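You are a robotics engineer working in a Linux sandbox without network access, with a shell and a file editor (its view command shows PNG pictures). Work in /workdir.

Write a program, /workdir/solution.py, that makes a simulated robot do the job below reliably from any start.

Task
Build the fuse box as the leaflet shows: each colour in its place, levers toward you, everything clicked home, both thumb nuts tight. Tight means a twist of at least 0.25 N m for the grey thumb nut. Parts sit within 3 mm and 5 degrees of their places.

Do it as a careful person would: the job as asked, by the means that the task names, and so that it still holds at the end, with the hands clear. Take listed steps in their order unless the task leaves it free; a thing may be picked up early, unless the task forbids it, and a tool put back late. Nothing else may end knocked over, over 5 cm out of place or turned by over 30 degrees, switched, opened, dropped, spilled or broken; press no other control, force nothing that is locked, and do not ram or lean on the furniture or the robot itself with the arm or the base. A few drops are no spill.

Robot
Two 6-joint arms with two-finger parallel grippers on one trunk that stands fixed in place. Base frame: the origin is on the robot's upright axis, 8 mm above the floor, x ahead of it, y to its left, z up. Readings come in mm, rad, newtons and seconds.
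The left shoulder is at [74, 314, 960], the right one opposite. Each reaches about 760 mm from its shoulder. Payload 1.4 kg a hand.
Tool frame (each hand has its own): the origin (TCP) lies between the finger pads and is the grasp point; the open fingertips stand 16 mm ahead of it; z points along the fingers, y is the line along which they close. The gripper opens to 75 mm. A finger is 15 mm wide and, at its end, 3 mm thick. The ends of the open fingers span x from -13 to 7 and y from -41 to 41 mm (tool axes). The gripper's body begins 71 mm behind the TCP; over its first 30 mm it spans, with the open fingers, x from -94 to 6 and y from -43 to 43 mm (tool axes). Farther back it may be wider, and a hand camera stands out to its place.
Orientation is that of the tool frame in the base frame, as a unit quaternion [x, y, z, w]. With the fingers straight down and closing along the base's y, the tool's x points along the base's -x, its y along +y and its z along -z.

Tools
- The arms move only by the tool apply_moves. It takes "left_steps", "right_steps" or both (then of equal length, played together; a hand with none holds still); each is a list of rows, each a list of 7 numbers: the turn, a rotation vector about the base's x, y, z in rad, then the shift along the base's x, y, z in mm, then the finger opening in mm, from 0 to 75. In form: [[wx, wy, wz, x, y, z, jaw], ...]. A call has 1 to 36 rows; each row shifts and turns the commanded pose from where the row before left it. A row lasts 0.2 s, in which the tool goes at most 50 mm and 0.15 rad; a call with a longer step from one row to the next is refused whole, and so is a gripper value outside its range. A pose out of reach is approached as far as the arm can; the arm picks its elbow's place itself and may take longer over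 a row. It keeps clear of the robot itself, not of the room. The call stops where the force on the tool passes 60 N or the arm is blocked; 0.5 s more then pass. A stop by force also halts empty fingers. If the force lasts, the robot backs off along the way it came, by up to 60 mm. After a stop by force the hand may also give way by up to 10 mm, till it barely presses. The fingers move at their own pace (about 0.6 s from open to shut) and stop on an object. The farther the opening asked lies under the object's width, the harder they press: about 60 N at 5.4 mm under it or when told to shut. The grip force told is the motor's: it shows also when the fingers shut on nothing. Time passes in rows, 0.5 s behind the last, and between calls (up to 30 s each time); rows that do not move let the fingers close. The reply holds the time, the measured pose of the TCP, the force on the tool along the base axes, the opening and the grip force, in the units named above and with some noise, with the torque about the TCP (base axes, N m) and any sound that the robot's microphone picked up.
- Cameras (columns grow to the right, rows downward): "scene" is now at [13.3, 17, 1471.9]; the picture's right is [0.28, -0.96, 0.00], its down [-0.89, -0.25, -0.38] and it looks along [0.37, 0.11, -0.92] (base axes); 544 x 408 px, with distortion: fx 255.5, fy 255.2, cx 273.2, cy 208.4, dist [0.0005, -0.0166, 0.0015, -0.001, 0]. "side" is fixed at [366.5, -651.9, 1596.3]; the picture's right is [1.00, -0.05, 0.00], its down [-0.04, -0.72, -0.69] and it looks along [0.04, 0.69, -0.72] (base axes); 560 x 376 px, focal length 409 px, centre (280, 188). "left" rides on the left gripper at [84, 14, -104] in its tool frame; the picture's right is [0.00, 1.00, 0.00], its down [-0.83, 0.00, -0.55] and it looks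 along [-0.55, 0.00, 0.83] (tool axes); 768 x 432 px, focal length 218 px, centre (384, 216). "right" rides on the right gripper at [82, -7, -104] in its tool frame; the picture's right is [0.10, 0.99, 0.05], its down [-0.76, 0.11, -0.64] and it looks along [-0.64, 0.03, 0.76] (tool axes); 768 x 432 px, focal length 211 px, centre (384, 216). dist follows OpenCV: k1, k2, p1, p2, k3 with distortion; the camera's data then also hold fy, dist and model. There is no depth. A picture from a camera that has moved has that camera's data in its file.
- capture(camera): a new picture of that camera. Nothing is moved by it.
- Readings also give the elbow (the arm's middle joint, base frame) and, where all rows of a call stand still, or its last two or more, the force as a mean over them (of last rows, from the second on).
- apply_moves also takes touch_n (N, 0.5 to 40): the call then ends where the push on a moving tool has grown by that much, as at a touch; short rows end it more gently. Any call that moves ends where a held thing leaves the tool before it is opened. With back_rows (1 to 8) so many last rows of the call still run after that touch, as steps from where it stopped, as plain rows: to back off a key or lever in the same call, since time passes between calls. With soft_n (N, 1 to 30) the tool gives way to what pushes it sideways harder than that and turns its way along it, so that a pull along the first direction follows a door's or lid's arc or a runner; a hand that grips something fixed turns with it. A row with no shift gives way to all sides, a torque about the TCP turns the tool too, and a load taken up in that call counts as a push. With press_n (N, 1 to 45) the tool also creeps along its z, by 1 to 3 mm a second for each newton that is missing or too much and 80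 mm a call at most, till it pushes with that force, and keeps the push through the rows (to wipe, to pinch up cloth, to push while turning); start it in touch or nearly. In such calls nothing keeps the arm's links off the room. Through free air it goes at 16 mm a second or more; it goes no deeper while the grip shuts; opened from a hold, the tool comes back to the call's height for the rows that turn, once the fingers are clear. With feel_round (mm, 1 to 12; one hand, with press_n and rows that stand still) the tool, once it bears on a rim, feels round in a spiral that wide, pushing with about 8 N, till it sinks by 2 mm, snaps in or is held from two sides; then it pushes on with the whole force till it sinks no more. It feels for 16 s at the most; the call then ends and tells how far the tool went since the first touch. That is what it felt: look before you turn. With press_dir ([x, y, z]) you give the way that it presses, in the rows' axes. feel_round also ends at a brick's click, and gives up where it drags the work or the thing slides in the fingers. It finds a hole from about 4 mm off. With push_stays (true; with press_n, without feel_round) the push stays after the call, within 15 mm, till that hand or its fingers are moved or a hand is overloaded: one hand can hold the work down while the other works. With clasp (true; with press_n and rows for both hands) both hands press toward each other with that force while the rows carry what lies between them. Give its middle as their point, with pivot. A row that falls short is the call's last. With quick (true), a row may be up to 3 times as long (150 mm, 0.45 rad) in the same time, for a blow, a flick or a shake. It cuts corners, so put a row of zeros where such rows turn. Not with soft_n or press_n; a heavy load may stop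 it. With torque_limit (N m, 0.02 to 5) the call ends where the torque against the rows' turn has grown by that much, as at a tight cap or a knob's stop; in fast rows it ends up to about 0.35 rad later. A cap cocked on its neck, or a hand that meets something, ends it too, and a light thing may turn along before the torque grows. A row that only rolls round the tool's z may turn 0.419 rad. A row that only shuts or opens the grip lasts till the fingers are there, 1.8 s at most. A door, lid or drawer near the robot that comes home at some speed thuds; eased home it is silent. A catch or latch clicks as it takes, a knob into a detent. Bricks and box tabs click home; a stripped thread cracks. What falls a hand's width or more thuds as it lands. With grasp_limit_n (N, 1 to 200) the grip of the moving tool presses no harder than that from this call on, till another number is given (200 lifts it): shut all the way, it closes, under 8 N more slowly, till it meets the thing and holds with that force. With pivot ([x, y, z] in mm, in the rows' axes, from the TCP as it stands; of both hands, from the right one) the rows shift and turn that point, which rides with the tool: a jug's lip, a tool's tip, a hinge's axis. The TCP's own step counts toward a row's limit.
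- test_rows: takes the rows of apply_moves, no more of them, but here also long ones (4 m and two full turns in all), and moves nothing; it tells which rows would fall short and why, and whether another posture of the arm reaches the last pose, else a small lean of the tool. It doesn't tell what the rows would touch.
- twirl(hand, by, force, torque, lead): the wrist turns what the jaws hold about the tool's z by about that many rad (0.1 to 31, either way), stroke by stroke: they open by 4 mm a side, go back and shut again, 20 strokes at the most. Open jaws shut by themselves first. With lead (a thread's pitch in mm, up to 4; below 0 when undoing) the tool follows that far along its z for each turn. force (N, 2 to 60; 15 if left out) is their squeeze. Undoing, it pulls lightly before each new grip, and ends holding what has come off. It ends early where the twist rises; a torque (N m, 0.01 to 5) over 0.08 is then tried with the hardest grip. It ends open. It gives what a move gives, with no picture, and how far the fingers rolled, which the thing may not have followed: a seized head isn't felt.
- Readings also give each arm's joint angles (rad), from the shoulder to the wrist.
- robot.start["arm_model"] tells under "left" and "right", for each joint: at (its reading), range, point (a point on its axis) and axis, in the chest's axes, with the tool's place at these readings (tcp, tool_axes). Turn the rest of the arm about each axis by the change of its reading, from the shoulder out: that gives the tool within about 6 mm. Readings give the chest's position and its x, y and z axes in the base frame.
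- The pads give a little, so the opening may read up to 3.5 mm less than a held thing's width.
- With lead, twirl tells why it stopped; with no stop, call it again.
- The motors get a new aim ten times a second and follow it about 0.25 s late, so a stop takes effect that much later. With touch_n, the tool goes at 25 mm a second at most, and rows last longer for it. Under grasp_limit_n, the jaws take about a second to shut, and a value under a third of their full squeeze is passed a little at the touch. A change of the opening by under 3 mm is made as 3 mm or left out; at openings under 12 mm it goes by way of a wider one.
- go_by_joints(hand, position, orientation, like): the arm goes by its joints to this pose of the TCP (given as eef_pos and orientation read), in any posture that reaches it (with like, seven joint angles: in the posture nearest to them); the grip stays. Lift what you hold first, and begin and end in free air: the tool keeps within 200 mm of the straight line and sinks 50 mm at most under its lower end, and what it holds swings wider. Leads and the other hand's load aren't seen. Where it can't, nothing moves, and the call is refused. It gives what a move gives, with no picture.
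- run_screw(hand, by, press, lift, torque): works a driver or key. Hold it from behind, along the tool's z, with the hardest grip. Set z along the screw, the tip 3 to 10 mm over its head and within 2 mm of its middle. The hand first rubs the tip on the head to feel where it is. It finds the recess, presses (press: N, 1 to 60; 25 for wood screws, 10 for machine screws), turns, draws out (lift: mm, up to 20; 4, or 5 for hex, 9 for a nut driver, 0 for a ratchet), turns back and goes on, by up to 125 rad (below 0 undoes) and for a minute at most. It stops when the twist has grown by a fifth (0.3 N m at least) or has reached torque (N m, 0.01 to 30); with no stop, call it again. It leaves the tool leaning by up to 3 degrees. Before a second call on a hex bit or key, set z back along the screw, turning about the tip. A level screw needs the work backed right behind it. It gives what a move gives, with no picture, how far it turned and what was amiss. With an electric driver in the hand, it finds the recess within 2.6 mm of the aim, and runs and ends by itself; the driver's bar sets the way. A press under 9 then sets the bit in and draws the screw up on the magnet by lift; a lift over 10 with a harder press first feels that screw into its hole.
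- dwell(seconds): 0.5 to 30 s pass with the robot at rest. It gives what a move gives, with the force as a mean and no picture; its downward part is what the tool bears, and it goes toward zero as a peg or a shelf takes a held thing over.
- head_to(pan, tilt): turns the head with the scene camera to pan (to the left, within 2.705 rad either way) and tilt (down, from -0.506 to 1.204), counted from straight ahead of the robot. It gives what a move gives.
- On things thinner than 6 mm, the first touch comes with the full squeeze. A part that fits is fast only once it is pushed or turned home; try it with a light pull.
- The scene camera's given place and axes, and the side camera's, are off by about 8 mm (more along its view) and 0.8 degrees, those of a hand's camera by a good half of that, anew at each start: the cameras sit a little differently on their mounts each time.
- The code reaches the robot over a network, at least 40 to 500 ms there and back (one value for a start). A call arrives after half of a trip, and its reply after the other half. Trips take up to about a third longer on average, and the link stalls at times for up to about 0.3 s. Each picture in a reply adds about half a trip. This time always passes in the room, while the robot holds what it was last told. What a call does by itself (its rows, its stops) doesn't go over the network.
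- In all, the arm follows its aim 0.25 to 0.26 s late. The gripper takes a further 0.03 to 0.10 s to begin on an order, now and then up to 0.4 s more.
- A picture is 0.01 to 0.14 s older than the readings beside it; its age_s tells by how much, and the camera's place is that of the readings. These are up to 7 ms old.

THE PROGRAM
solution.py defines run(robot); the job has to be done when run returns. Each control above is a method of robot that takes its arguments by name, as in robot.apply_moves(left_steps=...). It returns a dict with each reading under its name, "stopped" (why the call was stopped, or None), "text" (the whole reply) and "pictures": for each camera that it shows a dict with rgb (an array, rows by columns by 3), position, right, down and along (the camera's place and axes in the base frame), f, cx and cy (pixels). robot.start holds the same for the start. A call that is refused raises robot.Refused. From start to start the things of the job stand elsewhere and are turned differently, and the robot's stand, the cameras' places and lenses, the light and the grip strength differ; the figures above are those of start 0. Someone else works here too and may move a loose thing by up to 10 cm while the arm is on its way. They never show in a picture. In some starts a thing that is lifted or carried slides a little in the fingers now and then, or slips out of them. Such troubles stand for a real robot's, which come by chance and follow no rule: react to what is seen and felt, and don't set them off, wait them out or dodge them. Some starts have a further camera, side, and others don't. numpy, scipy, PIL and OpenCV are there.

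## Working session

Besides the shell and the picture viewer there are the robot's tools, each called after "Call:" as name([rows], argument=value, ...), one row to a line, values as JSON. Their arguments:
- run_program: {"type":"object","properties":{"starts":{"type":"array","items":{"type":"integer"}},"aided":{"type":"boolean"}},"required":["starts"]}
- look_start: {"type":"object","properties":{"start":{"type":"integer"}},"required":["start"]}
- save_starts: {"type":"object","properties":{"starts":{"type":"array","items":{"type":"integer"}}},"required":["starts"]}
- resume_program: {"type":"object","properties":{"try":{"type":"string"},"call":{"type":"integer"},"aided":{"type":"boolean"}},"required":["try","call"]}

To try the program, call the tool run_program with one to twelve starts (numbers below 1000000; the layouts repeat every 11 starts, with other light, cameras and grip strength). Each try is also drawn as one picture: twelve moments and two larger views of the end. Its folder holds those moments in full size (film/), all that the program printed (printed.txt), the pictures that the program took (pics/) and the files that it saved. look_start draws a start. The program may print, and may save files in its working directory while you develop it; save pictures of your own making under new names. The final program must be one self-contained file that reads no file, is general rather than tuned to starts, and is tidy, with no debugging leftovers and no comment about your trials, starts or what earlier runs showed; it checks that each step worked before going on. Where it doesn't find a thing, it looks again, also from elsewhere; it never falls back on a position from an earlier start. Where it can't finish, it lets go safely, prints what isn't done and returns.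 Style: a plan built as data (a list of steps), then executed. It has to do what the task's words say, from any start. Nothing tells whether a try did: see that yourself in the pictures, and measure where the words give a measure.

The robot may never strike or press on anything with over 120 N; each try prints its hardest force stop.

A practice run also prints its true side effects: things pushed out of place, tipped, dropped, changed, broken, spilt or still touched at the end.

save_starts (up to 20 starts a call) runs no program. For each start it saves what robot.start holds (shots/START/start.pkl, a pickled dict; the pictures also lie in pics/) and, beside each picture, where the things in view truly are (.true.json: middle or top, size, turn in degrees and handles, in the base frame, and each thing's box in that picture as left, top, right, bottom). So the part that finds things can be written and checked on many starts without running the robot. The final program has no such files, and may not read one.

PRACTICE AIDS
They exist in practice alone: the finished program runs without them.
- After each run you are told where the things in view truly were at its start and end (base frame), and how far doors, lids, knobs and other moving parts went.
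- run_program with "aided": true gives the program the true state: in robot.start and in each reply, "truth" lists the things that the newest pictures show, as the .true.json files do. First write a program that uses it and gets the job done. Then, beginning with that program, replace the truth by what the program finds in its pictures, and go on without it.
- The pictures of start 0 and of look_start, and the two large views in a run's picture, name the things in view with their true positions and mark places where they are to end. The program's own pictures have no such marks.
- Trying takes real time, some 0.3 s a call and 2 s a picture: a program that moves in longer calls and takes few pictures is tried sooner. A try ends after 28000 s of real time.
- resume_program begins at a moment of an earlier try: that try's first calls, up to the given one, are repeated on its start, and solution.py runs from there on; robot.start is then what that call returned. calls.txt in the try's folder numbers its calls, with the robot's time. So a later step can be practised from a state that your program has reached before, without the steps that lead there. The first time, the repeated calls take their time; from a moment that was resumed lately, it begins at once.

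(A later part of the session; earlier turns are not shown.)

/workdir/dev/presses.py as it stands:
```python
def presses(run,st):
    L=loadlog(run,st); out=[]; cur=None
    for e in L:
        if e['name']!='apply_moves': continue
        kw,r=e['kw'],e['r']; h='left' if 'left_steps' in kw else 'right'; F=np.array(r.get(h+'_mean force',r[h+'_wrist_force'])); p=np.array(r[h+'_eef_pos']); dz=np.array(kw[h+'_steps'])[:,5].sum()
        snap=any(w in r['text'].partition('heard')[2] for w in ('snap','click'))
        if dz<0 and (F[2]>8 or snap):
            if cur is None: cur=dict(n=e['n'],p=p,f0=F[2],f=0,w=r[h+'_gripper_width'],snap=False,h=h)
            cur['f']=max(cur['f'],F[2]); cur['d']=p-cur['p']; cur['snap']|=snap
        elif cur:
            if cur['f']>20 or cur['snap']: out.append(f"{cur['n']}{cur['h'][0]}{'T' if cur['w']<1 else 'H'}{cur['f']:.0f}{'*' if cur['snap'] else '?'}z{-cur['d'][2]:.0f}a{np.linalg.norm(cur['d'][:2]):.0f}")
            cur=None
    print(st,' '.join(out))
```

```bash
cd /workdir && sed -n 1,400p runs/033_start120/trace.txt | cut -c1-150 | awk -F'[][]' '$2>=440 && $2<=800' | head -70; cat dev/lib.py | head -120
```

```text
[445] red pick c4.0 l at[5,0,66] yy z[0.5,0.0,-0.9] sk0 lean30
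[456] red fit c0.0
[493] yellow pick c4.2 l at[5,0,66] yy z[0.5,0.0,-0.9] sk0 lean30
[506] yellow fit c0.0
[507] !! yellow: stopped in row 6 (left hand): the held thing left the tool
[507] !! yellow: the yellow has slipped out
[515] yellow pick c8.1 l at[5,0,66] yy z[0.5,0.0,-0.9] sk0 lean30
[527] yellow fit c0.0
[528] !! yellow: stopped in row 6 (left hand): the held thing left the tool
[528] !! yellow: the yellow has slipped out
[536] green pick c1.1 l at[0,0,55] yy z[0.0,0.0,-1.0] sk0 lean0
[538] !! yellow: the green is not where it was
[546] yellow pick c13.9 l at[7,0,60] yy z[-0.7,0.0,0.7] sk0 lean51
[550] !! yellow: the yellow is not where it was
[558] yellow pick c21.2 l at[-3,-41,22] yz z[0.7,0.7,0.0] sk0 lean45
[574] !! yellow: the yellow is not as it seemed
[574] yellow lay c17.7 [446.0,391.0]
[587] yellow pick c11.8 l at[0,0,55] yy z[-0.7,0.0,-0.7] sk0 lean45
[598] yellow lay c0.0 [310.0,280.0]
[608] yellow pick c3.5 r at[5,0,55] yy z[-0.7,0.0,-0.7] sk0 lean45
[623] yellow fit c0.0
[752] !! yellow: the yellow is not home
[752] yellow pick c3.8 r at[6,0,55] yy z[-0.3,0.0,-1.0] sk0 lean15
[765] yellow fit c0.0
import sys,time,os; sys.path.insert(0,'/workdir/dev')
from base import *
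for f in sorted(glob.glob('/workdir/src/*.py'),key=lambda f:f.replace('_',' ')): exec(compile(open(f).read(),f,'exec'))
toolpose=reading_pose
def rundir(run,start=None): return glob.glob(f'/workdir/runs/{run:03d}_start'+('*' if start is None else str(start)))[0]
def overlay(v,E,s=2,win=None,Ms=None):
    o=cv2.resize(v.rgb.astype(np.uint8),None,fx=s,fy=s,interpolation=cv2.INTER_CUBIC)
    for j,e in enumerate(E):
        off=e.places-(e.pixels*e.normal).sum(1)[:,None]; g=(e.trust*np.exp(-.5*off**2)).max(1) if len(off) else []
        for p,q in zip(e.pixels,g): cv2.circle(o,(int((p[0]*s-.5)*16),int((p[1]*s-.5)*16)),16 if s>=2 else 8,(0,255,0) if q>.25 else (255,0,0),-1,cv2.LINE_AA,4)
    if win: o=o[int(win[1]*s):int(win[3]*s),int(win[0]*s):int(win[2]*s)]
    return o
def loadlog(run,start=None):
    L=[]
    for f in sorted(glob.glob(rundir(run,start)+'/log[0-9]*.pkl')): L+=pickle.load(open(f,'rb'))
    return L
def decode(p): return dict(p,rgb=cv2.imdecode(p['rgb'],1)[:,:,::-1].copy())
def logviews(run,st,flipped=False):
    out=[]; last=None
    for e in loadlog(run,st):
        if 'left_eef_pos' in e['r']: last=e['r']
        if e['name']=='capture':
            for c,p in e['r']['pictures'].items():
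                p=decode(p); v=View(flip(p) if flipped and c in SIDES else p); v.cam=c; v.last=last; v.e=e; v.pic=p
                if c in SIDES: v.tool=toolpose(last,c); v.w=last[c+'_gripper_width']
                out.append(v)
    return out
def load9(st):
    """views of run 9 in the board's frame"""
    C=pickle.load(open(f'/workdir/dev/c9_{st}.pkl','rb')); V=logviews(9,st)[1:]; K=inv(C['board'])
    for v,P,T in zip(V,C['poses'],C['tools']):
        v.pose=K@P; v.own=[(Shape(fingers_model(v.w,range(3))),K@T),(Shape(palm_model(v.w)),K@T)]
    sh={k:Shape(KINDS[k].solids,C['scale']) for k in KINDS}
    return V,sh,[(sh['board'],np.eye(4)),(sh['base'],K@C['base']),(Shape(table_model()),np.eye(4))],C
exec(open('/workdir/dev/ckpt.py').read())
def fmt(T): return f"{T[:3,3].round(1).tolist()} {np.degrees(rotvec(T)).round(1).tolist()}"
def ck(run,st,n): return load_state(open(glob.glob(rundir(run,st)+f'/ck{n:04d}_*')[0],'rb').read())
def extra_text(r):
    return ' | '.join(l for l in r['text'].split('\n') if l and l!='taken' and not l.startswith(('left','right','clock','chest','head pan','stops so far')))
def calls(L,a,b,name=None):
    for e in L:
        if not a<=e['n']<=b: continue
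        r=e['r']; kw=e['kw']
        if e['name']=='capture':
            s=''
            if name: s=' '.join(f"{t['centre']} y{t['yaw']:.0f} t{t['tilt']} {t['foot_top_z']}" for t in r.get('truth',[]) if name in t['name']).replace('.0','')
            if 'things' in e:
                B=inv(e['things'][1][1]); s+=''.join(f" | {k} {fmt(B@T)} {n} {u:.2f}" for k,T,n,u,h in e['things'] if h)+f" base {e['things'][1][3]:.2f}"
            print(e['n'],'cap',kw['camera'][0],s); continue
        h=kw.get('hand') or ('left' if 'left_steps' in kw else 'right'); rows=np.array(kw.get(h+'_steps',[[0]*7]),float)
        print(e['n'],h[0],len(rows),rows[:,3:6].sum(0).round(1).tolist(),{k:v for k,v in kw.items() if 'steps' not in k and k!='press_dir'} or '','->',np.array(r[h+'_eef_pos']).tolist(),'F',np.round(r.get(h+'_mean force',r[h+'_wrist_force'])).astype(int).tolist(),'w',r[h+'_gripper_width'],extra_text(r)[:170])
def eview(e):
    c=e['kw']['camera']; v=View(decode(e['r']['pictures'][c]))
    if 'cam' in e: v.pose=e['cam']; v.develop(e['gain'],np.array([e['palette'][i] if n in GROUND else c for i,(n,c) in enumerate(PAINTS.items())],np.float32))
    return v
@cache
def kshape(k,s): return Shape(KINDS[k].solids,s)
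def eitems(e):
    B=e['things'][0][1]
    return [(kshape(k,e['scale']),T) for k,T,*_ in e['things']]+[(Shape(fingers_model(w,range(3))+palm_model(w)),T) for T,w in e['hands'].values()]+[(Shape(table_model()),B),(Shape(leaflet_model(208,'white')),B@e['leaflet'])]
def show(L,ns,name='a',win=(234,20,534,220),s=2,mode='side',cols=None):
    ims=[]; D={e['n']:e for e in L}
    for n in ns:
        e=D[n]; v=eview(e); x0,y0,x1,y1=win or (0,0,*v.size)
        up=lambda a:np.ascontiguousarray(cv2.resize(np.clip(a,0,255).astype(np.uint8),None,fx=s,fy=s,interpolation=cv2.INTER_CUBIC)[::-1,::-1])
        im=up(v.rgb[y0:y1,x0:x1]); more=[]
        if 'things' in e and mode!='raw':
            d=Drawing(v,eitems(e),(np.array([x0,y0]),np.array([x1,y1])),fine=max(int(s),1))
            if mode=='side': more=[up(d.rgb)]
            else:
                f=d.face[::-1,::-1]; m=(f!=np.roll(f,1,0))|(f!=np.roll(f,1,1)); m&=(np.add.outer(np.arange(len(m)),np.arange(m.shape[1]))%3==0); im[m]=(255,0,255)
        cv2.putText(im,str(n),(3,14),0,.5,(255,0,0),1); ims+=[im]+more
    sheet(ims,cols or 2,name)
def moves(L,name,tol=1.6):
    last=[]
    for e in L:
        if e['name']!='capture': continue
        for t in e['r'].get('truth',[]):
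            if name in t['name'] and not any(np.abs(np.array(t['centre'])-c).max()<tol for c in last):
                last.append(t['centre']); print(e['n'],t['centre'],t['yaw'],t['tilt'],t['foot_top_z'])
def sounds(L): print([(e['n'],extra_text(e['r'])[:60]) for e in L if extra_text(e['r'])])
def tcalls(L,a,b,name,ref=None):
    """compact calls; truth of the nearest `name` to the held part, in the frame of the truth `ref`=(name, kit xyz of its centre)"""
    out=[]; R=None
    for e in L:
        r=e['r']; kw=e['kw']
        if ref and 'things' in e:
            for t in r.get('truth',[]):
                if ref[0] in t['name']: B=e['things'][1][1]; R=pose(B[:3,:3],np.array(t['centre'])-B[:3,:3]@(np.array(ref[1])*e['scale']))
        if not a<=e['n']<=b: continue
        if e['name']=='capture':
            s=f"\n{e['n']} cap{kw['camera'][0]}"
            if 'things' in e:
                B=inv(e['things'][1][1]); H=[(k,T,n,u) for k,T,n,u,h in e['things'] if h]
                for k,T,n,u in H:
                    c=apply(T,kshape(k,e['scale']).middle); s+=f" est{apply(B,c).round(1).tolist()}{np.degrees(rotvec(B@T)).round(1).tolist()} {n}/{u:.2f}"
                    tt=[t for t in r.get('truth',[]) if name in t['name']]
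                    if tt:
                        t=min(tt,key=lambda t:np.linalg.norm(t['centre']-c)); s+=f" true{(apply(inv(R),t['centre']) if R is not None else np.array(t['centre'])).round(1).tolist()} y{t['yaw']:.0f} t{t['tilt']}"
                s+=f" b{e['things'][1][3]:.2f}"
            out.append(s.replace(', ',',')); continue
        h=kw.get('hand') or ('left' if 'left_steps' in kw else 'right'); rows=np.array(kw.get(h+'_steps',[[0]*7]),float)
        out.append(f" | {rows[:,3:6].sum(0).round().astype(int).tolist()}F{np.round(r.get(h+'_mean force',r[h+'_wrist_force'])).astype(int).tolist()}".replace(', ',',')+(f" w{r[h+'_gripper_width']}" if abs(rows[:,:6]).max()<1e-9 else '')+extra_text(r)[:70])
    print(''.join(out))
def crops(items,name='a',size=300,cols=4,mode='side',margin=10):
    """items: (entry, kind[, index]) -> real|model crops around that thing"""
    ims=[]
    for e,kind in items:
        v=eview(e); C=[T for k,T,*_ in e['things'] if k==kind]; T=min(C,key=lambda T:np.linalg.norm(T[:3,3]-apply(v.pose,[0,-30,150])))
        lo,hi=v.window([(kshape(kind,e['scale']),T)],margin); c=(lo+hi)//2; r=min(max(hi-lo)//2,214); c=np.clip(c,r,v.size-r); lo,hi=c-r,c+r
        up=lambda a:np.ascontiguousarray(cv2.resize(np.clip(a,0,255).astype(np.uint8),(size,size),interpolation=cv2.INTER_CUBIC)[::-1,::-1])
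        im=up(v.rgb[lo[1]:hi[1],lo[0]:hi[0]]); cv2.putText(im,str(e['n']),(3,14),0,.5,(255,0,0),1); ims.append(im)
        if mode=='side': ims.append(up(Drawing(v,eitems(e),(lo,hi),fine=3).rgb))
    sheet(ims,cols,name)
def near(L,kind,d=200):
    return [(e['n'],round(np.linalg.norm(T[:3,3]-e['cam'][:3,3])),round(float(u),2),(h or '-')[0]) for e in L if 'things' in e for k,T,n,u,h in e['things'] if k==kind and n>20 and np.linalg.norm(T[:3,3]-e['cam'][:3,3])<d]
exec(open('/workdir/dev/tune.py').read())
exec(open('/workdir/dev/det.py').read())
def cap(L,n): return min((e for e in L if 'things' in e),key=lambda e:abs(e['n']-n+.1))
def resid(L,start):
```

View /workdir/runs/033_start120/film.png

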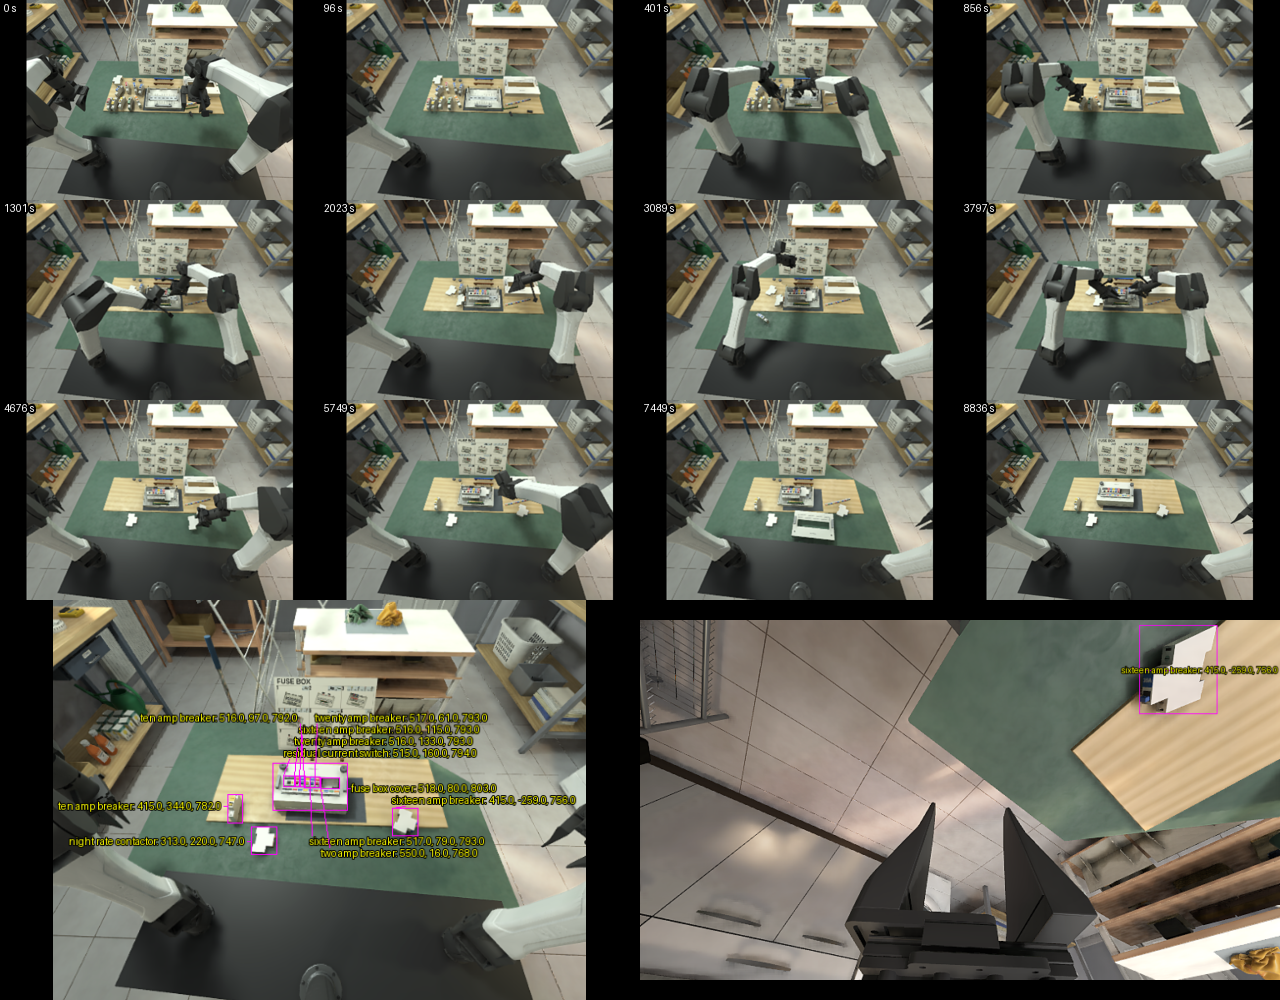

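```bash
cd /workdir && ls runs/033_start120/log* | head -3 && ls runs/033_start120/log* | wc -l && ./q "
L=[]
for f in sorted(glob.glob(rundir(33,120)+'/log[0-9]*.pkl')):
    L+=pickle.load(open(f,'rb'))
    if L[-1]['n']>1440: break
pickle.dump([e for e in L if 480<e['n']<1440],open('/tmp/L120.pkl','wb'))
L=[e for e in L if e['n']<1440]
for name in ('ten amp','two amp','night'):
    print(name); moves(L,name,25)
print('switch'); moves(L,'residual',6)
" | cut -c1-110 | head -120
```

```text
runs/033_start120/log00.pkl
runs/033_start120/log01.pkl
runs/033_start120/log02.pkl
22
ten amp
3 [427.0, 313.0, 782.0] -97.0 0 [747.0, 818.0]
3 [413.0, 361.0, 782.0] 89.0 0 [747.0, 818.0]
369 [500.0, 41.0, 880.0] -87.0 1 [844.0, 915.0]
378 [499.0, 40.0, 803.0] -87.0 1 [768.0, 839.0]
529 [422.0, 268.0, 767.0] -94.0 70 [746.0, 787.0]
549 [405.0, 237.0, 797.0] -152.0 96 [780.0, 814.0]
551 [470.0, 262.0, 887.0] 62.0 129 [835.0, 939.0]
553 [456.0, 165.0, 885.0] -85.0 115 [853.0, 918.0]
555 [321.0, 282.0, 899.0] 106.0 89 [861.0, 937.0]
557 [545.0, 267.0, 936.0] 48.0 123 [898.0, 973.0]
559 [547.0, 271.0, 756.0] 0.0 90 [747.0, 764.0]
two amp
3 [428.0, 253.0, 782.0] 93.0 0 [747.0, 817.0]
529 [430.0, 217.0, 766.0] 94.0 71 [746.0, 785.0]
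573 [427.0, 234.0, 834.0] -8.0 90 [825.0, 844.0]
575 [434.0, 366.0, 771.0] 0.0 90 [761.0, 781.0]
599 [318.0, 282.0, 787.0] -86.0 1 [752.0, 823.0]
624 [501.0, -15.0, 881.0] -88.0 1 [846.0, 917.0]
636 [502.0, -15.0, 803.0] -87.0 1 [768.0, 838.0]
night
3 [446.0, 204.0, 781.0] -57.0 0 [747.0, 816.0]
529 [466.0, 166.0, 773.0] -83.0 54 [746.0, 800.0]
switch
3 [634.0, 414.0, 765.0] -96.0 90 [747.0, 782.0]
178 [627.0, 413.0, 770.0] 14.0 90 [751.0, 789.0]
180 [336.0, -208.0, 762.0] -74.0 91 [742.0, 782.0]
189 [343.0, -223.0, 756.0] -178.0 90 [738.0, 773.0]
203 [352.0, -222.0, 759.0] -172.0 88 [740.0, 778.0]
205 [485.0, 91.0, 816.0] -87.0 4 [777.0, 855.0]
210 [494.0, 99.0, 805.0] -87.0 1 [768.0, 842.0]
230 [495.0, 103.0, 795.0] -86.0 3 [757.0, 833.0]
833 [499.0, 109.0, 794.0] -86.0 0 [757.0, 830.0]
```

```bash
cd /workdir && cat src/f_find.py src/c2_kinds.py
```

```text
# --------------------------------------------------------------------------------------------
# Finding things by their colours
# --------------------------------------------------------------------------------------------

BINS = (24, 56, 56)     # brightness and two hues
GROUND = ('wood', 'table', 'mat')


def colour_codes(rgb):
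    light, *hues = np.moveaxis(np.log(rgb + 25) @ HUE_AXES, -1, 0)
    stretch = 27 / np.sqrt(np.hypot(*hues) + 0.12)
    places = [(light - 5.8) * 6] + [hue * stretch + 28 for hue in hues]
    return np.ravel_multi_index([place.astype(np.int32) for place in places], BINS, mode='clip')


def detail(rgb):
    tones = np.log(rgb + 25) @ HUE_AXES
    return cv2.GaussianBlur(tones, (0, 0), 0.8) - cv2.GaussianBlur(tones, (0, 0), 2.5)


def colour_odds(name, rgb):
    """Log odds of each colour code for a paint on faces that look sideways, and on faces that look up."""
    chance, tables, ground = np.random.default_rng(0), [], name in GROUND
    doubt, shadow = (0.1, 0.65) if ground else (0.25, 0.3)
    for level, wander, bounce, gloss in ((0.56, 0.33, 0.085 if name == 'white' else 0.14, 0.02), (1, 0.17, 0.02, 0.08)):
        a, b, c, d, e = chance.normal(size=(5, 20000, 1))
        colour = np.mean(rgb) + (rgb - np.mean(rgb)) * np.exp(doubt * a)
        colour += chance.normal(size=colour.shape) * 0.2 * doubt * np.ptp(rgb)
        warmth = (bounce * abs(c) + 0.02 * np.roll(c, 1) - 0.01) * [0.8, 0, -1]
        colour *= level * np.exp(wander * b - shadow * np.maximum(e - 0.3, 0) + warmth)
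        colour += (230 - colour) * gloss * np.maximum(d, 0) ** 2 * (not ground)
        if name == 'fir':       # it shows in thin lines only, which blend with what is around
            colour += (colour[:, 1:2] * [1.25, 1, 0.45] - colour) * np.clip(0.15 + 0.25 * np.roll(d, 2), 0, 0.6)
            colour *= np.exp(0.3 * d) * 0.8 / np.sqrt(level)
            colour += (PAINTS['wood'] - colour) * np.clip(0.2 * np.roll(d, 1), 0, 0.4)
        codes = colour_codes(np.clip(colour + chance.normal(size=colour.shape) * 2, 0, 255))
        density = gaussian_filter(np.bincount(codes, minlength=np.prod(BINS)).reshape(BINS).astype(float), 0.7)
        tables.append(np.log(60 * density / density.max() + 1).ravel())
    if name == 'slate':     # it mirrors what is over it, which may be a dark hand
        tables[1] = np.maximum(tables[1], tables[0] - 0.5)
    return np.array(tables, np.float32)


@cache
def palette_odds(palette):
    return np.array([colour_odds(name, rgb) for name, rgb in zip(PAINTS, palette)])


def learn_colours(views, items):
    """From known items: gains that make a camera's white white, and the paints as it then shows them."""
    seen = {name: [] for name in ('white',) + GROUND}
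    for view in views:
        drawing = Drawing(view, items + view.own, fine=1)
        paint = (drawing.paint * (drawing.rise > 0.9))[drawing.face]
        for name, found in seen.items():
            found.append(view.rgb[cv2.erode((paint == PAINT[name]).astype(np.uint8), np.ones((3, 3))) > 0][::7])
    palette = np.array(list(PAINTS.values()), np.float32)
    white = np.vstack(seen.pop('white'))
    cast = np.median(unit(white[white.max(1) <= max(250, np.percentile(white.max(1), 10))]), axis=0)
    gain = palette[PAINT['white']] / cast / np.percentile(np.linalg.norm(white, axis=1), 60)
    for name, found in seen.items():
        found = np.vstack(found) * gain
        hues = (np.log(found + 25) @ HUE_AXES)[:, 1:]
        commonest = np.median(hues, axis=0)
        for _ in range(6):
            near = np.linalg.norm(hues - commonest, axis=1)
            near = near <= np.percentile(near, 35)
            commonest = hues[near].mean(0)
        palette[PAINT[name]] = np.percentile(found[near], 60, axis=0)
    return gain.astype(np.float32), palette


class Search:
    """Looks in several views for what the known items leave unexplained."""

    def __init__(self, views, world, without=()):
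        self.views, self.world, self.chance = views, world, world.chance
        self.level = world.board.pose[2, 3]
        self.codes = [colour_codes(view.rgb).astype(np.int32) for view in views]
        self.odds = [palette_odds(tuple(map(tuple, view.palette))) for view in views]
        self.explain(world.items(without))

    def ground(self, points):
        return self.world.ground(points)

    def explain(self, items):
        self.items, self.known, self.nearness = items, [], []
        for view, code, odds in zip(self.views, self.codes, self.odds):
            drawing = Drawing(view, items + view.own, fine=1)
            paint = drawing.paint[drawing.face]
            known = odds[paint, (drawing.rise > 0.7).astype(int)[drawing.face], code]
            known = np.where(paint > 0, known, odds[1:].max((0, 1))[code] - 0.5)
            self.known.append(np.maximum(known, 0.7))
            self.nearness.append(drawing.nearness)

    def score(self, shape, poses, count=240):
        """From -1 to 1: how much better the pictures are explained with the shape at each pose."""
        points, normals, paints = (a[:count] for a in shape.dots)
        points, normals = np.c_[points, np.ones(len(points))].T.astype(np.float32), normals.T.astype(np.float32)
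        looks = (2 * paints + (poses[:, 2, :3] @ normals > 0.7)) * np.prod(BINS)
        total, weight = np.outer([-0.03, 0.1], np.full(len(poses), len(paints)))
        for view, code, odds, known, nearness in zip(self.views, self.codes, self.odds, self.known, self.nearness):
            M = (inv(view.pose) @ poses)[:, :3].astype(np.float32)
            middle = view.pixels(M[:, :, 3])
            some = np.flatnonzero((M[:, 2, 3] > 40) & (abs(middle - view.centre) < view.size * 0.6).all(1))
            local, facing = M[some] @ points, M[some, :, :3] @ normals
            near = 1 / np.maximum(local[:, 2], 10)
            u, v = ((local[:, k] * near * view.f + view.centre[k]).astype(np.int32) for k in (0, 1))
            inside = (u >= 0) & (u < view.size[0]) & (v >= 0) & (v < view.size[1])
            at = (v * view.size[0] + u) * inside
            share = np.maximum(-(local * facing).sum(1), 0) / (local ** 2).sum(1) * view.f
            share *= inside & (nearness.take(at) * (local[:, 2] - 6) < 1)
            gain = np.clip((odds.take(looks[some] + code.take(at)) - known.take(at)) / 2.5, -1, 1)
            total[some] += (share * gain).sum(1)
            weight[some] += share.sum(1)
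        return total / weight

    def agreement(self, shape, poses):
        """How well the pictures agree with drawings of the shape at poses in one spot: by colours, and by fine detail."""
        (gains, areas, products, powers), power = np.zeros((4, len(poses))), 0
        for view, code, odds, known in zip(self.views, self.codes, self.odds, self.known):
            if not view.shows(apply(poses[0], shape.middle)):
                continue
            (u0, v0), (u1, v1) = window = view.window([(shape, T) for T in poses], 4)
            drawings = [Drawing(view, [(shape, T)] + self.items + view.own, window) for T in poses]
            region = cv2.dilate(np.uint8([drawing.mask(0) for drawing in drawings]).max(0), np.ones((5, 5))) > 0
            seen, code, known = detail(view.rgb[v0:v1, u0:u1])[region], code[v0:v1, u0:u1], known[v0:v1, u0:u1]
            power += np.vdot(seen, seen)
            for k, drawing in enumerate(drawings):
                face, drawn = drawing.face[::2, ::2], detail(drawing.rgb)[region]
                gain = odds[drawing.paint[face], (drawing.rise > 0.7).astype(int)[face], code] - known
                gain = np.where(np.isin(drawing.paint[face], FICKLE), np.maximum(2.5 - known, 0), gain)[drawing.mask(0)]
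                gains[k] += np.clip(gain / 2.5, -1, 1).sum()
                areas[k] += len(gain)
                products[k] += np.vdot(drawn, seen)
                powers[k] += np.vdot(drawn, drawn)
        return 1.4 * gains / (areas.max() + 20) + products / np.sqrt(powers * power + 1e-6)

    def in_the_open(self, shape, poses):
        centres = poses[:, :3] @ [*shape.middle, 1]
        return np.all([(abs(apply(inv(T), centres + up * UP) - other.middle) > other.high - other.middle - 2).any(1)
                       for other, T in self.items if other.radius < 200 for up in (0, 20)], axis=0)

    def merit(self, shape, rests, poses, count=240):
        """The score, less something for poses that lean, float or sink."""
        corners = poses[:, :3, :3] @ shape.corners[::3].T + poses[:, :3, 3:]
        level = self.ground(corners.transpose(0, 2, 1).reshape(-1, 3))[0].reshape(corners[:, 2].shape)
        height = (corners[:, 2] - level).min(1)
        lean = 1 - (poses[:, 2, :3] @ np.array(rests)[:, 2, :3].T).max(1)
        return self.score(shape, poses, count) - np.minimum(5 * lean, 0.1) - np.minimum((height - 1) ** 2 / 250, 0.6)

    def guesses(self, shape, rests, paint, count):
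        """Resting poses that put a point of this paint on an unexplained pixel of its colour."""
        poses = [np.zeros((0, 4, 4))]
        points, normals, paints = shape.dots
        pairs = np.argwhere((np.array(rests)[:, 2, :3] @ normals.T > (0.5 if paint == 'white' else -0.5)) & (paints == PAINT[paint]))
        for view, code, odds, known in zip(self.views, self.codes, self.odds, self.known):
            own = odds[PAINT[paint], 1] if paint == 'white' else odds[PAINT[paint]].max(0)
            likely = (own > odds[1:].max((0, 1)) - 2)[code] & (own[code] > known + 1.5)
            pixels = np.argwhere(likely)[:, ::-1] + 0.5
            spots = view.on_level(pixels, self.level + 20)
            pixels = pixels[self.ground(spots)[1] & (np.linalg.norm(spots - view.pose[:3, 3], axis=1) < 900)]
            if len(pixels) < 3 or not len(pairs):
                continue
            n = min(count // len(self.views), 50 * len(pixels))
            pixels = pixels[self.chance.integers(len(pixels), size=n)]
            rest, point = pairs[self.chance.integers(len(pairs), size=n)].T
            T = np.array(rests)[rest]
            T[:, :3, :3] = Rotation.from_rotvec(self.chance.uniform(0, 2 * np.pi, (n, 1)) * UP).as_matrix() @ T[:, :3, :3]
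            arm = np.einsum('nij,nj->ni', T[:, :3, :3], points[point])
            rise = arm[:, 2:] - (T[:, 2, :3] @ shape.corners.T).min(1, keepdims=True)
            level = self.ground(view.on_level(pixels, self.level + rise))[0]
            T[:, :3, 3] = view.on_level(pixels, level[:, None] + rise) - arm
            poses.append(T[self.ground(T[:, :3, 3])[1]])
        return np.concatenate(poses)

    def improve(self, shape, rests, T):
        """Climbs from a pose to the best one nearby."""
        middle = shift(shape.middle)
        for size in (1.0, 0.8, 0.6, 0.45, 0.3, 0.2):
            steps = self.chance.normal(size=(160, 6)) * self.freedom(shape) * size
            steps[0] = 0
            poses = np.tile(T @ middle, (len(steps), 1, 1))
            poses[:, :3, :3] = Rotation.from_rotvec(steps[:, 3:]).as_matrix() @ poses[:, :3, :3]
            poses[:, :3, 3] += steps[:, :3]
            best = np.argsort(-self.merit(shape, rests, poses @ inv(middle), 140))[:5]
            T = nudge(T @ middle, steps[best].mean(0)) @ inv(middle)
        return T

    @staticmethod
    def freedom(shape):
        """How far a roughly known pose may be off."""
        return np.r_[5, 5, 2, np.array([2, 2, 7]) / max(shape.radius, 20)]

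    def settle(self, shape, T, reaches=(5, 3, 2)):
        """Fits a pose to the edges in the nearest views.  Gives it with the share of edges that were found."""
        centre = apply(T, shape.middle)
        views = sorted((v for v in self.views if v.shows(centre)), key=lambda v: np.linalg.norm(v.pose[:3, 3] - centre))
        for reach in reaches:
            sets = [Edges(Drawing(view, [(shape, T)] + self.items + view.own, view.window([(shape, T)], 8)), 0, reach)
                    for view in views[:7]]
            A = screws(inv(T) @ shift(centre)) * self.freedom(shape) * max(0.7, reach / 6)
            x, _, support = adjust([[edges for edges in sets if len(edges.points)]], [T], np.zeros(6), A @ A.T)
            T = T @ twist(x)
        return T, support[0]

    def best(self, shape, rests, poses, count=8):
        """The best pose near any of these, with its merit by colours and by edges."""
        poses = poses[self.in_the_open(shape, poses)]
        for dots, kept in ((16, 5000), (60, 500), (240, 500)):
            poses = poses[np.argsort(-self.score(shape, poses, dots))[:kept]]
        found, tried = [], np.zeros(len(poses))
        while len(poses) and len(found) < 2 * count:
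            found.append(self.improve(shape, rests, poses[0]))
            away = np.linalg.norm((poses - poses[0])[:, :3] @ [*shape.middle, 1], axis=1)
            alike = (poses[:, :3, :3] * poses[0, :3, :3]).sum((1, 2)) > 2.5
            tried += away < 50
            keep = ((away > 0.4 * shape.radius) | ~alike) & (tried < 5 + count * (away.max() < 50))
            poses, tried = poses[keep], tried[keep]
        found = np.reshape(found, (-1, 4, 4))
        scores = self.merit(shape, rests, found) - 2 * ~self.in_the_open(shape, found)
        best = [self.settle(shape, found[i]) for i in np.argsort(-scores)[:count] if scores[i] > -0.05]
        best = [(self.merit(shape, rests, T[None])[0] + 2 * support, T) for T, support in best
                if support > 0.1 and self.in_the_open(shape, T[None])[0]]
        return max(best, key=lambda pair: pair[0], default=(0, None))

    def find(self, part, rests, paints, enough):
        """Where a part lies, if it is in sight.  Where it seems to be, all ways of lying are tried."""
        shape = part.shape
        merit, T = self.best(shape, rests, np.concatenate([self.guesses(shape, rests, paint, 30000) for paint in paints]))
        if 0.2 < merit < 1:
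            x, y, _ = centre = apply(T, shape.middle)
            poses = np.array([turn('z', a) @ rest @ shift(-shape.middle) for rest in rests for a in range(0, 360, 5)])
            poses[:, 2, 3] += self.ground(centre)[0] - (poses[:, 2, :3] @ shape.corners.T + poses[:, 2, 3:]).min(1)
            poses = np.concatenate([shift(x + a, y + b, 0) @ poses for a in range(-8, 9, 4) for b in range(-8, 9, 4)])
            merit, T = max((merit, T), self.best(shape, rests, poses), key=lambda pair: pair[0])
        return T if merit > enough else None

    def rivals(self, part):
        """The poses that look like a part's own, and for each how much better it agrees with the pictures."""
        shape, kind, T = part.shape, KINDS[part.kind], part.pose
        poses = np.array([T] + [T @ A for A in kind.look_alikes])
        floor = self.world.ground(apply(T, shape.corners))[0].min()

        def heights():
            return (poses[:, 2, :3] @ shape.corners.T).min(1) + poses[:, 2, 3] - floor

        if isinstance(part.parent, Hand):
            misfits = [abs(np.ptp(apply(inv(part.parent.pose) @ U, shape.corners)[:, 1]) - part.parent.width) for U in poses]
            possible = np.array(misfits) < misfits[0] + 1.5
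        else:
            ups = np.array([(rest @ twin)[2, :3] for rest in kind.rests for twin in kind.twins])
            possible = np.r_[True, (poses[1:, 2, :3] @ ups.T).max(1) > 0.8]
            sight = min((view.pose[:3, 3] - part.centre for view in self.views), key=np.linalg.norm)
            poses[:, :3, 3] += np.outer(heights().clip(0, max(heights()[0], 0)) - heights(), sight / sight[2])
        worth = np.full(len(poses), -np.inf)
        for k in np.flatnonzero(possible):
            poses[k], worth[k] = self.settle(shape, poses[k])
        worth[possible] += self.agreement(shape, poses[possible])
        worth -= np.minimum(heights() + 1, 0) ** 2 / 100
        return poses[1:], np.maximum(worth[1:] - worth[0], -1)

    def out_of_step(self, part):
        """A better pose for a part, if the features that repeat along it have been matched some places off."""
        if period := KINDS[part.kind].period:
            poses, worth = zip(*(self.settle(part.shape, part.pose @ shift(k * period, 0, 0)) for k in (0, -1, 1, -2, 2)))
            best = np.argmax(self.agreement(part.shape, np.array(poses)) + worth - [0, 0.1, 0.1, 0.13, 0.13])
            return poses[best] if best and worth[best] > 0.16 else None

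    def swung(self, part, pads):
        """A plainly better pose for a part that may have swung round or canted between the pads, if there is one."""
        slides = np.array([shift(x, 0, z) for x in range(-15, 16, 5) for z in range(-15, 16, 5)])
        cants = np.array([twist(cant) for cant in self.chance.normal(size=(5000, 6)) * np.r_[7, 1, 7, np.full(3, 12 * DEG)]])
        found = [self.settle(part.shape, part.pose, (2,))]
        for moves in (np.vstack([turn('y', angle) @ slides for angle in range(-120, 121, 4)]), cants):
            poses = pads @ moves @ inv(pads) @ part.pose
            found += [self.settle(part.shape, T, (10, 6, 3, 2)) for T in poses[np.argsort(-self.score(part.shape, poses))[:24:3]]]
        poses, supports = map(np.array, zip(*found))
        merits = self.score(part.shape, poses) + 2 * supports
        return poses[merits.argmax()] if merits.max() > max(merits[0] + 0.25, 0.4) else None

    def has_moved(self, part):
        """Whether a part is plainly seen near by, but not where it was taken to be."""
        shape, kind = part.shape, KINDS[part.kind]
        T, support = self.settle(shape, part.pose)
        T = self.find(part, kind.rests, kind.paints, max(self.score(shape, T[None])[0] + 2 * support + 0.3, 0.6))
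        return T is not None and 10 < cdist(apply(T, shape.corners), apply(part.pose, shape.corners)).min(1).max() < 150


class Rummage(Search):
    """A search for parts that have fallen into the box or onto other things, where they may lie at a slant."""

    @cached_property
    def relief(self):
        return self.world.relief()

    def ground(self, points):
        heights = self.relief.over(np.eye(4)[None], points.reshape(-1, 3), BARE).reshape(points.shape[:-1])
        level, in_bounds = self.world.ground(points)
        return np.maximum(points[..., 2] - heights, level), in_bounds

    def in_the_open(self, shape, poses):
        centres = poses[:, :3] @ [*shape.middle, 1]
        return centres[:, 2] > self.ground(centres)[0]

    @staticmethod
    def freedom(shape):
        return np.r_[5, 5, 4, np.full(3, 7 / max(shape.radius, 20))]

    def find(self, part, rests, paints, enough):
        slants = [turn(axis, angle) for axis in 'xy' for angle in (-36, -18, 0, 18, 36)]
        return super().find(part, [slant @ rest for rest in KINDS[part.kind].rests for slant in slants], paints, enough + 0.1)


def from_above(view, image, z, x, y):
    """The image laid onto the level z, in steps of 3 mm."""
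    X, Y = np.meshgrid(np.arange(*x, 3.0), np.arange(*y, 3.0), indexing='ij')
    return np.log(sample(image, view.project(np.dstack([X, Y, np.full(X.shape, z)]))) + 25)


def find_base(view, shapes, guess, distance, turns):
    """The base's rough pose near a guess, by comparing top views.  Gives the likeness and the pose."""
    x, y, z = guess[:3, 3].round() + 8 * UP
    seen = from_above(view, view.rgb, z, (x - 120 - distance, x + 120 + distance),
                      (y - 150 - distance, y + 150 + distance))
    found = []
    for angle in turns:
        T = guess @ turn('z', angle)
        drawn = Drawing(view, [(shape, T) for shape in shapes], fine=1).rgb
        model = from_above(view, drawn, z, (x - 120, x + 120), (y - 150, y + 150))
        _, likeness, _, (j, i) = cv2.minMaxLoc(cv2.matchTemplate(seen, model, cv2.TM_CCOEFF_NORMED))
        found.append((likeness, shift(3 * i - distance, 3 * j - distance, 0) @ T))
    return max(found, key=lambda pair: pair[0])


@dataclass
class Patch:
    """A box on a part whose two sides along `axis` can be pinched."""
    axis: str
    x: object
    y: object
    z: object
    cost: float = 0.0
    skews: str = ''         # an axis about which the fingers may be askew at first, as the part will follow
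    fussy: float = 0.0      # the cost of coming at it diagonally


@dataclass
class Kind:
    solids: list
    count: int = 1
    paints: tuple = ()      # the colours that it is sought by
    rests: tuple = ()       # the ways in which it can lie, upright first
    twins: tuple = ()       # the turns that leave it as it was
    patches: tuple = ()
    heft: float = 0.01      # cost for each mm that it is held off its middle
    lays: tuple = ()        # the ways in which it is safely laid down, if not all of them
    drag: float = 3.0       # the cost of sliding it, which is high if it tips easily
    slants: int = 24        # from how many directions a patch may be approached
    core: float = None      # the height of the middle of its bulk, if thin parts stand out from that
    period: float = None    # the spacing of features that repeat along it

    @cached_property
    def look_alikes(self):
        """The turns about its middle that change it, but leave it in about the same space."""
        shape, found = Shape(self.solids), [np.eye(4)]
        size, middle = shape.high - shape.low, shift(shape.middle if self.core is None else self.core * UP)
        for R in Rotation.create_group('O').as_matrix():
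            known = any(np.allclose((T @ twin)[:3, :3], R, atol=1e-6) for T in found for twin in self.twins)
            if not known and abs(abs(R @ size) - size).max() < 14:
                found.append(middle @ pose(R) @ inv(middle))
        return found[1:]

    def unlikeliness(self, T):
        """Log odds against a pose: things seldom lie on their heads."""
        return 0.5 * (max((T @ twin)[2, 2] for twin in self.twins) < -0.7)


UPRIGHT = (np.eye(4),)
HALF_TURN = UPRIGHT + (turn('z', 180),)
ROLLED = UPRIGHT + (turn('x', 90), turn('x', 180))
TIPPED = UPRIGHT + (turn('y', 90), turn('y', -90))


def device_kind(solids, count, paint, half, slants=24):
    patches = [Patch('y', half, 21.6, (42.6, 64)), Patch('x', half, 21.6, (40, 64), 0.5),
               Patch('x', half, 43.5, (5, 42.6), 1)]
    patches += [Patch('z', half, (k * 21.6, k * 43.5), (0, 42.6), 1) for k in (-1, 1)]
    return Kind(solids, count, (paint,), TIPPED, UPRIGHT, patches, 0.02, (), 12, slants)


def busbar_kind(colour):
    teeth = np.arange(-4, 5) * PITCH
    patches = [Patch('y', 78.1, 2.8, (0, 11), 0, 'x')]
    patches += [Patch('z', (x - 6, x + 6), 2.8, (-7.7, 11), 1, 'y', 8) for x in teeth[[0, 1, 7, 8]]]
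    return Kind(busbar_model(colour), 1, (colour,), ROLLED, HALF_TURN, patches, lays=(turn('x', 90), turn('x', -90)),
                core=5.5, period=PITCH)


KINDS = {
    'board': Kind(board_model()),
    'base': Kind(base_model()),
    'cover': Kind(cover_model(), 1, ('white',), UPRIGHT, UPRIGHT,
                  [Patch('x', (k * 108.8, k * 119.4), (-37.4, 13.3), (42.9, 57)) for k in (-1, 1)], 0.03),
    'strip': Kind(strip_model(), 1, ('red', 'yellow'), ROLLED[:2] + (turn('x', -90),), UPRIGHT,
                  [Patch('y', 95.7, 7.7, (0, 9.8)), Patch('y', 95.7, 7.7, (3, 9.8)), Patch('z', 95.7, 7.7, (0, 9.8))]),
    **{colour: device_kind(breaker_model(colour, top), ROW.count(colour), colour, 8.35)
       for colour, top in dict(blue=69.6, red=70.6, yellow=68.6, green=67.6, orange=66.7).items()},
    'blue busbar': busbar_kind('blue'),
    'brown busbar': busbar_kind('brown'),
    'earth bar': Kind(earth_model(), 1, ('fir',), ROLLED, HALF_TURN,
                      [Patch('y', 53, 5.5, (0, 10.7)), Patch('z', 48.4, 5.5, (0, 15))], period=SCREW_PITCH),
    'grommet': Kind(grommet_model(), 2, ('black',), ROLLED[:2],
                    HALF_TURN + tuple(shift(0, 0, 16.2) @ turn(axis, 180) for axis in 'xy'),
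                    [Patch(axis, 17.2, 5.6, (0, 16.2), cost) for axis, cost in dict(y=0, x=1.5, z=1).items()], drag=12),
    'switch': device_kind(switch_model(), 1, 'white', 17, 48),
    'nut': Kind(nut_model(), 2, ('slate',), ROLLED + (turn('x', 50),), tuple(turn('z', a) for a in range(0, 360, 15)),
                [Patch('y', 5, 13, (6.3, 17))], 0.1, TIPPED, 20, 90, 11.6),
}
```

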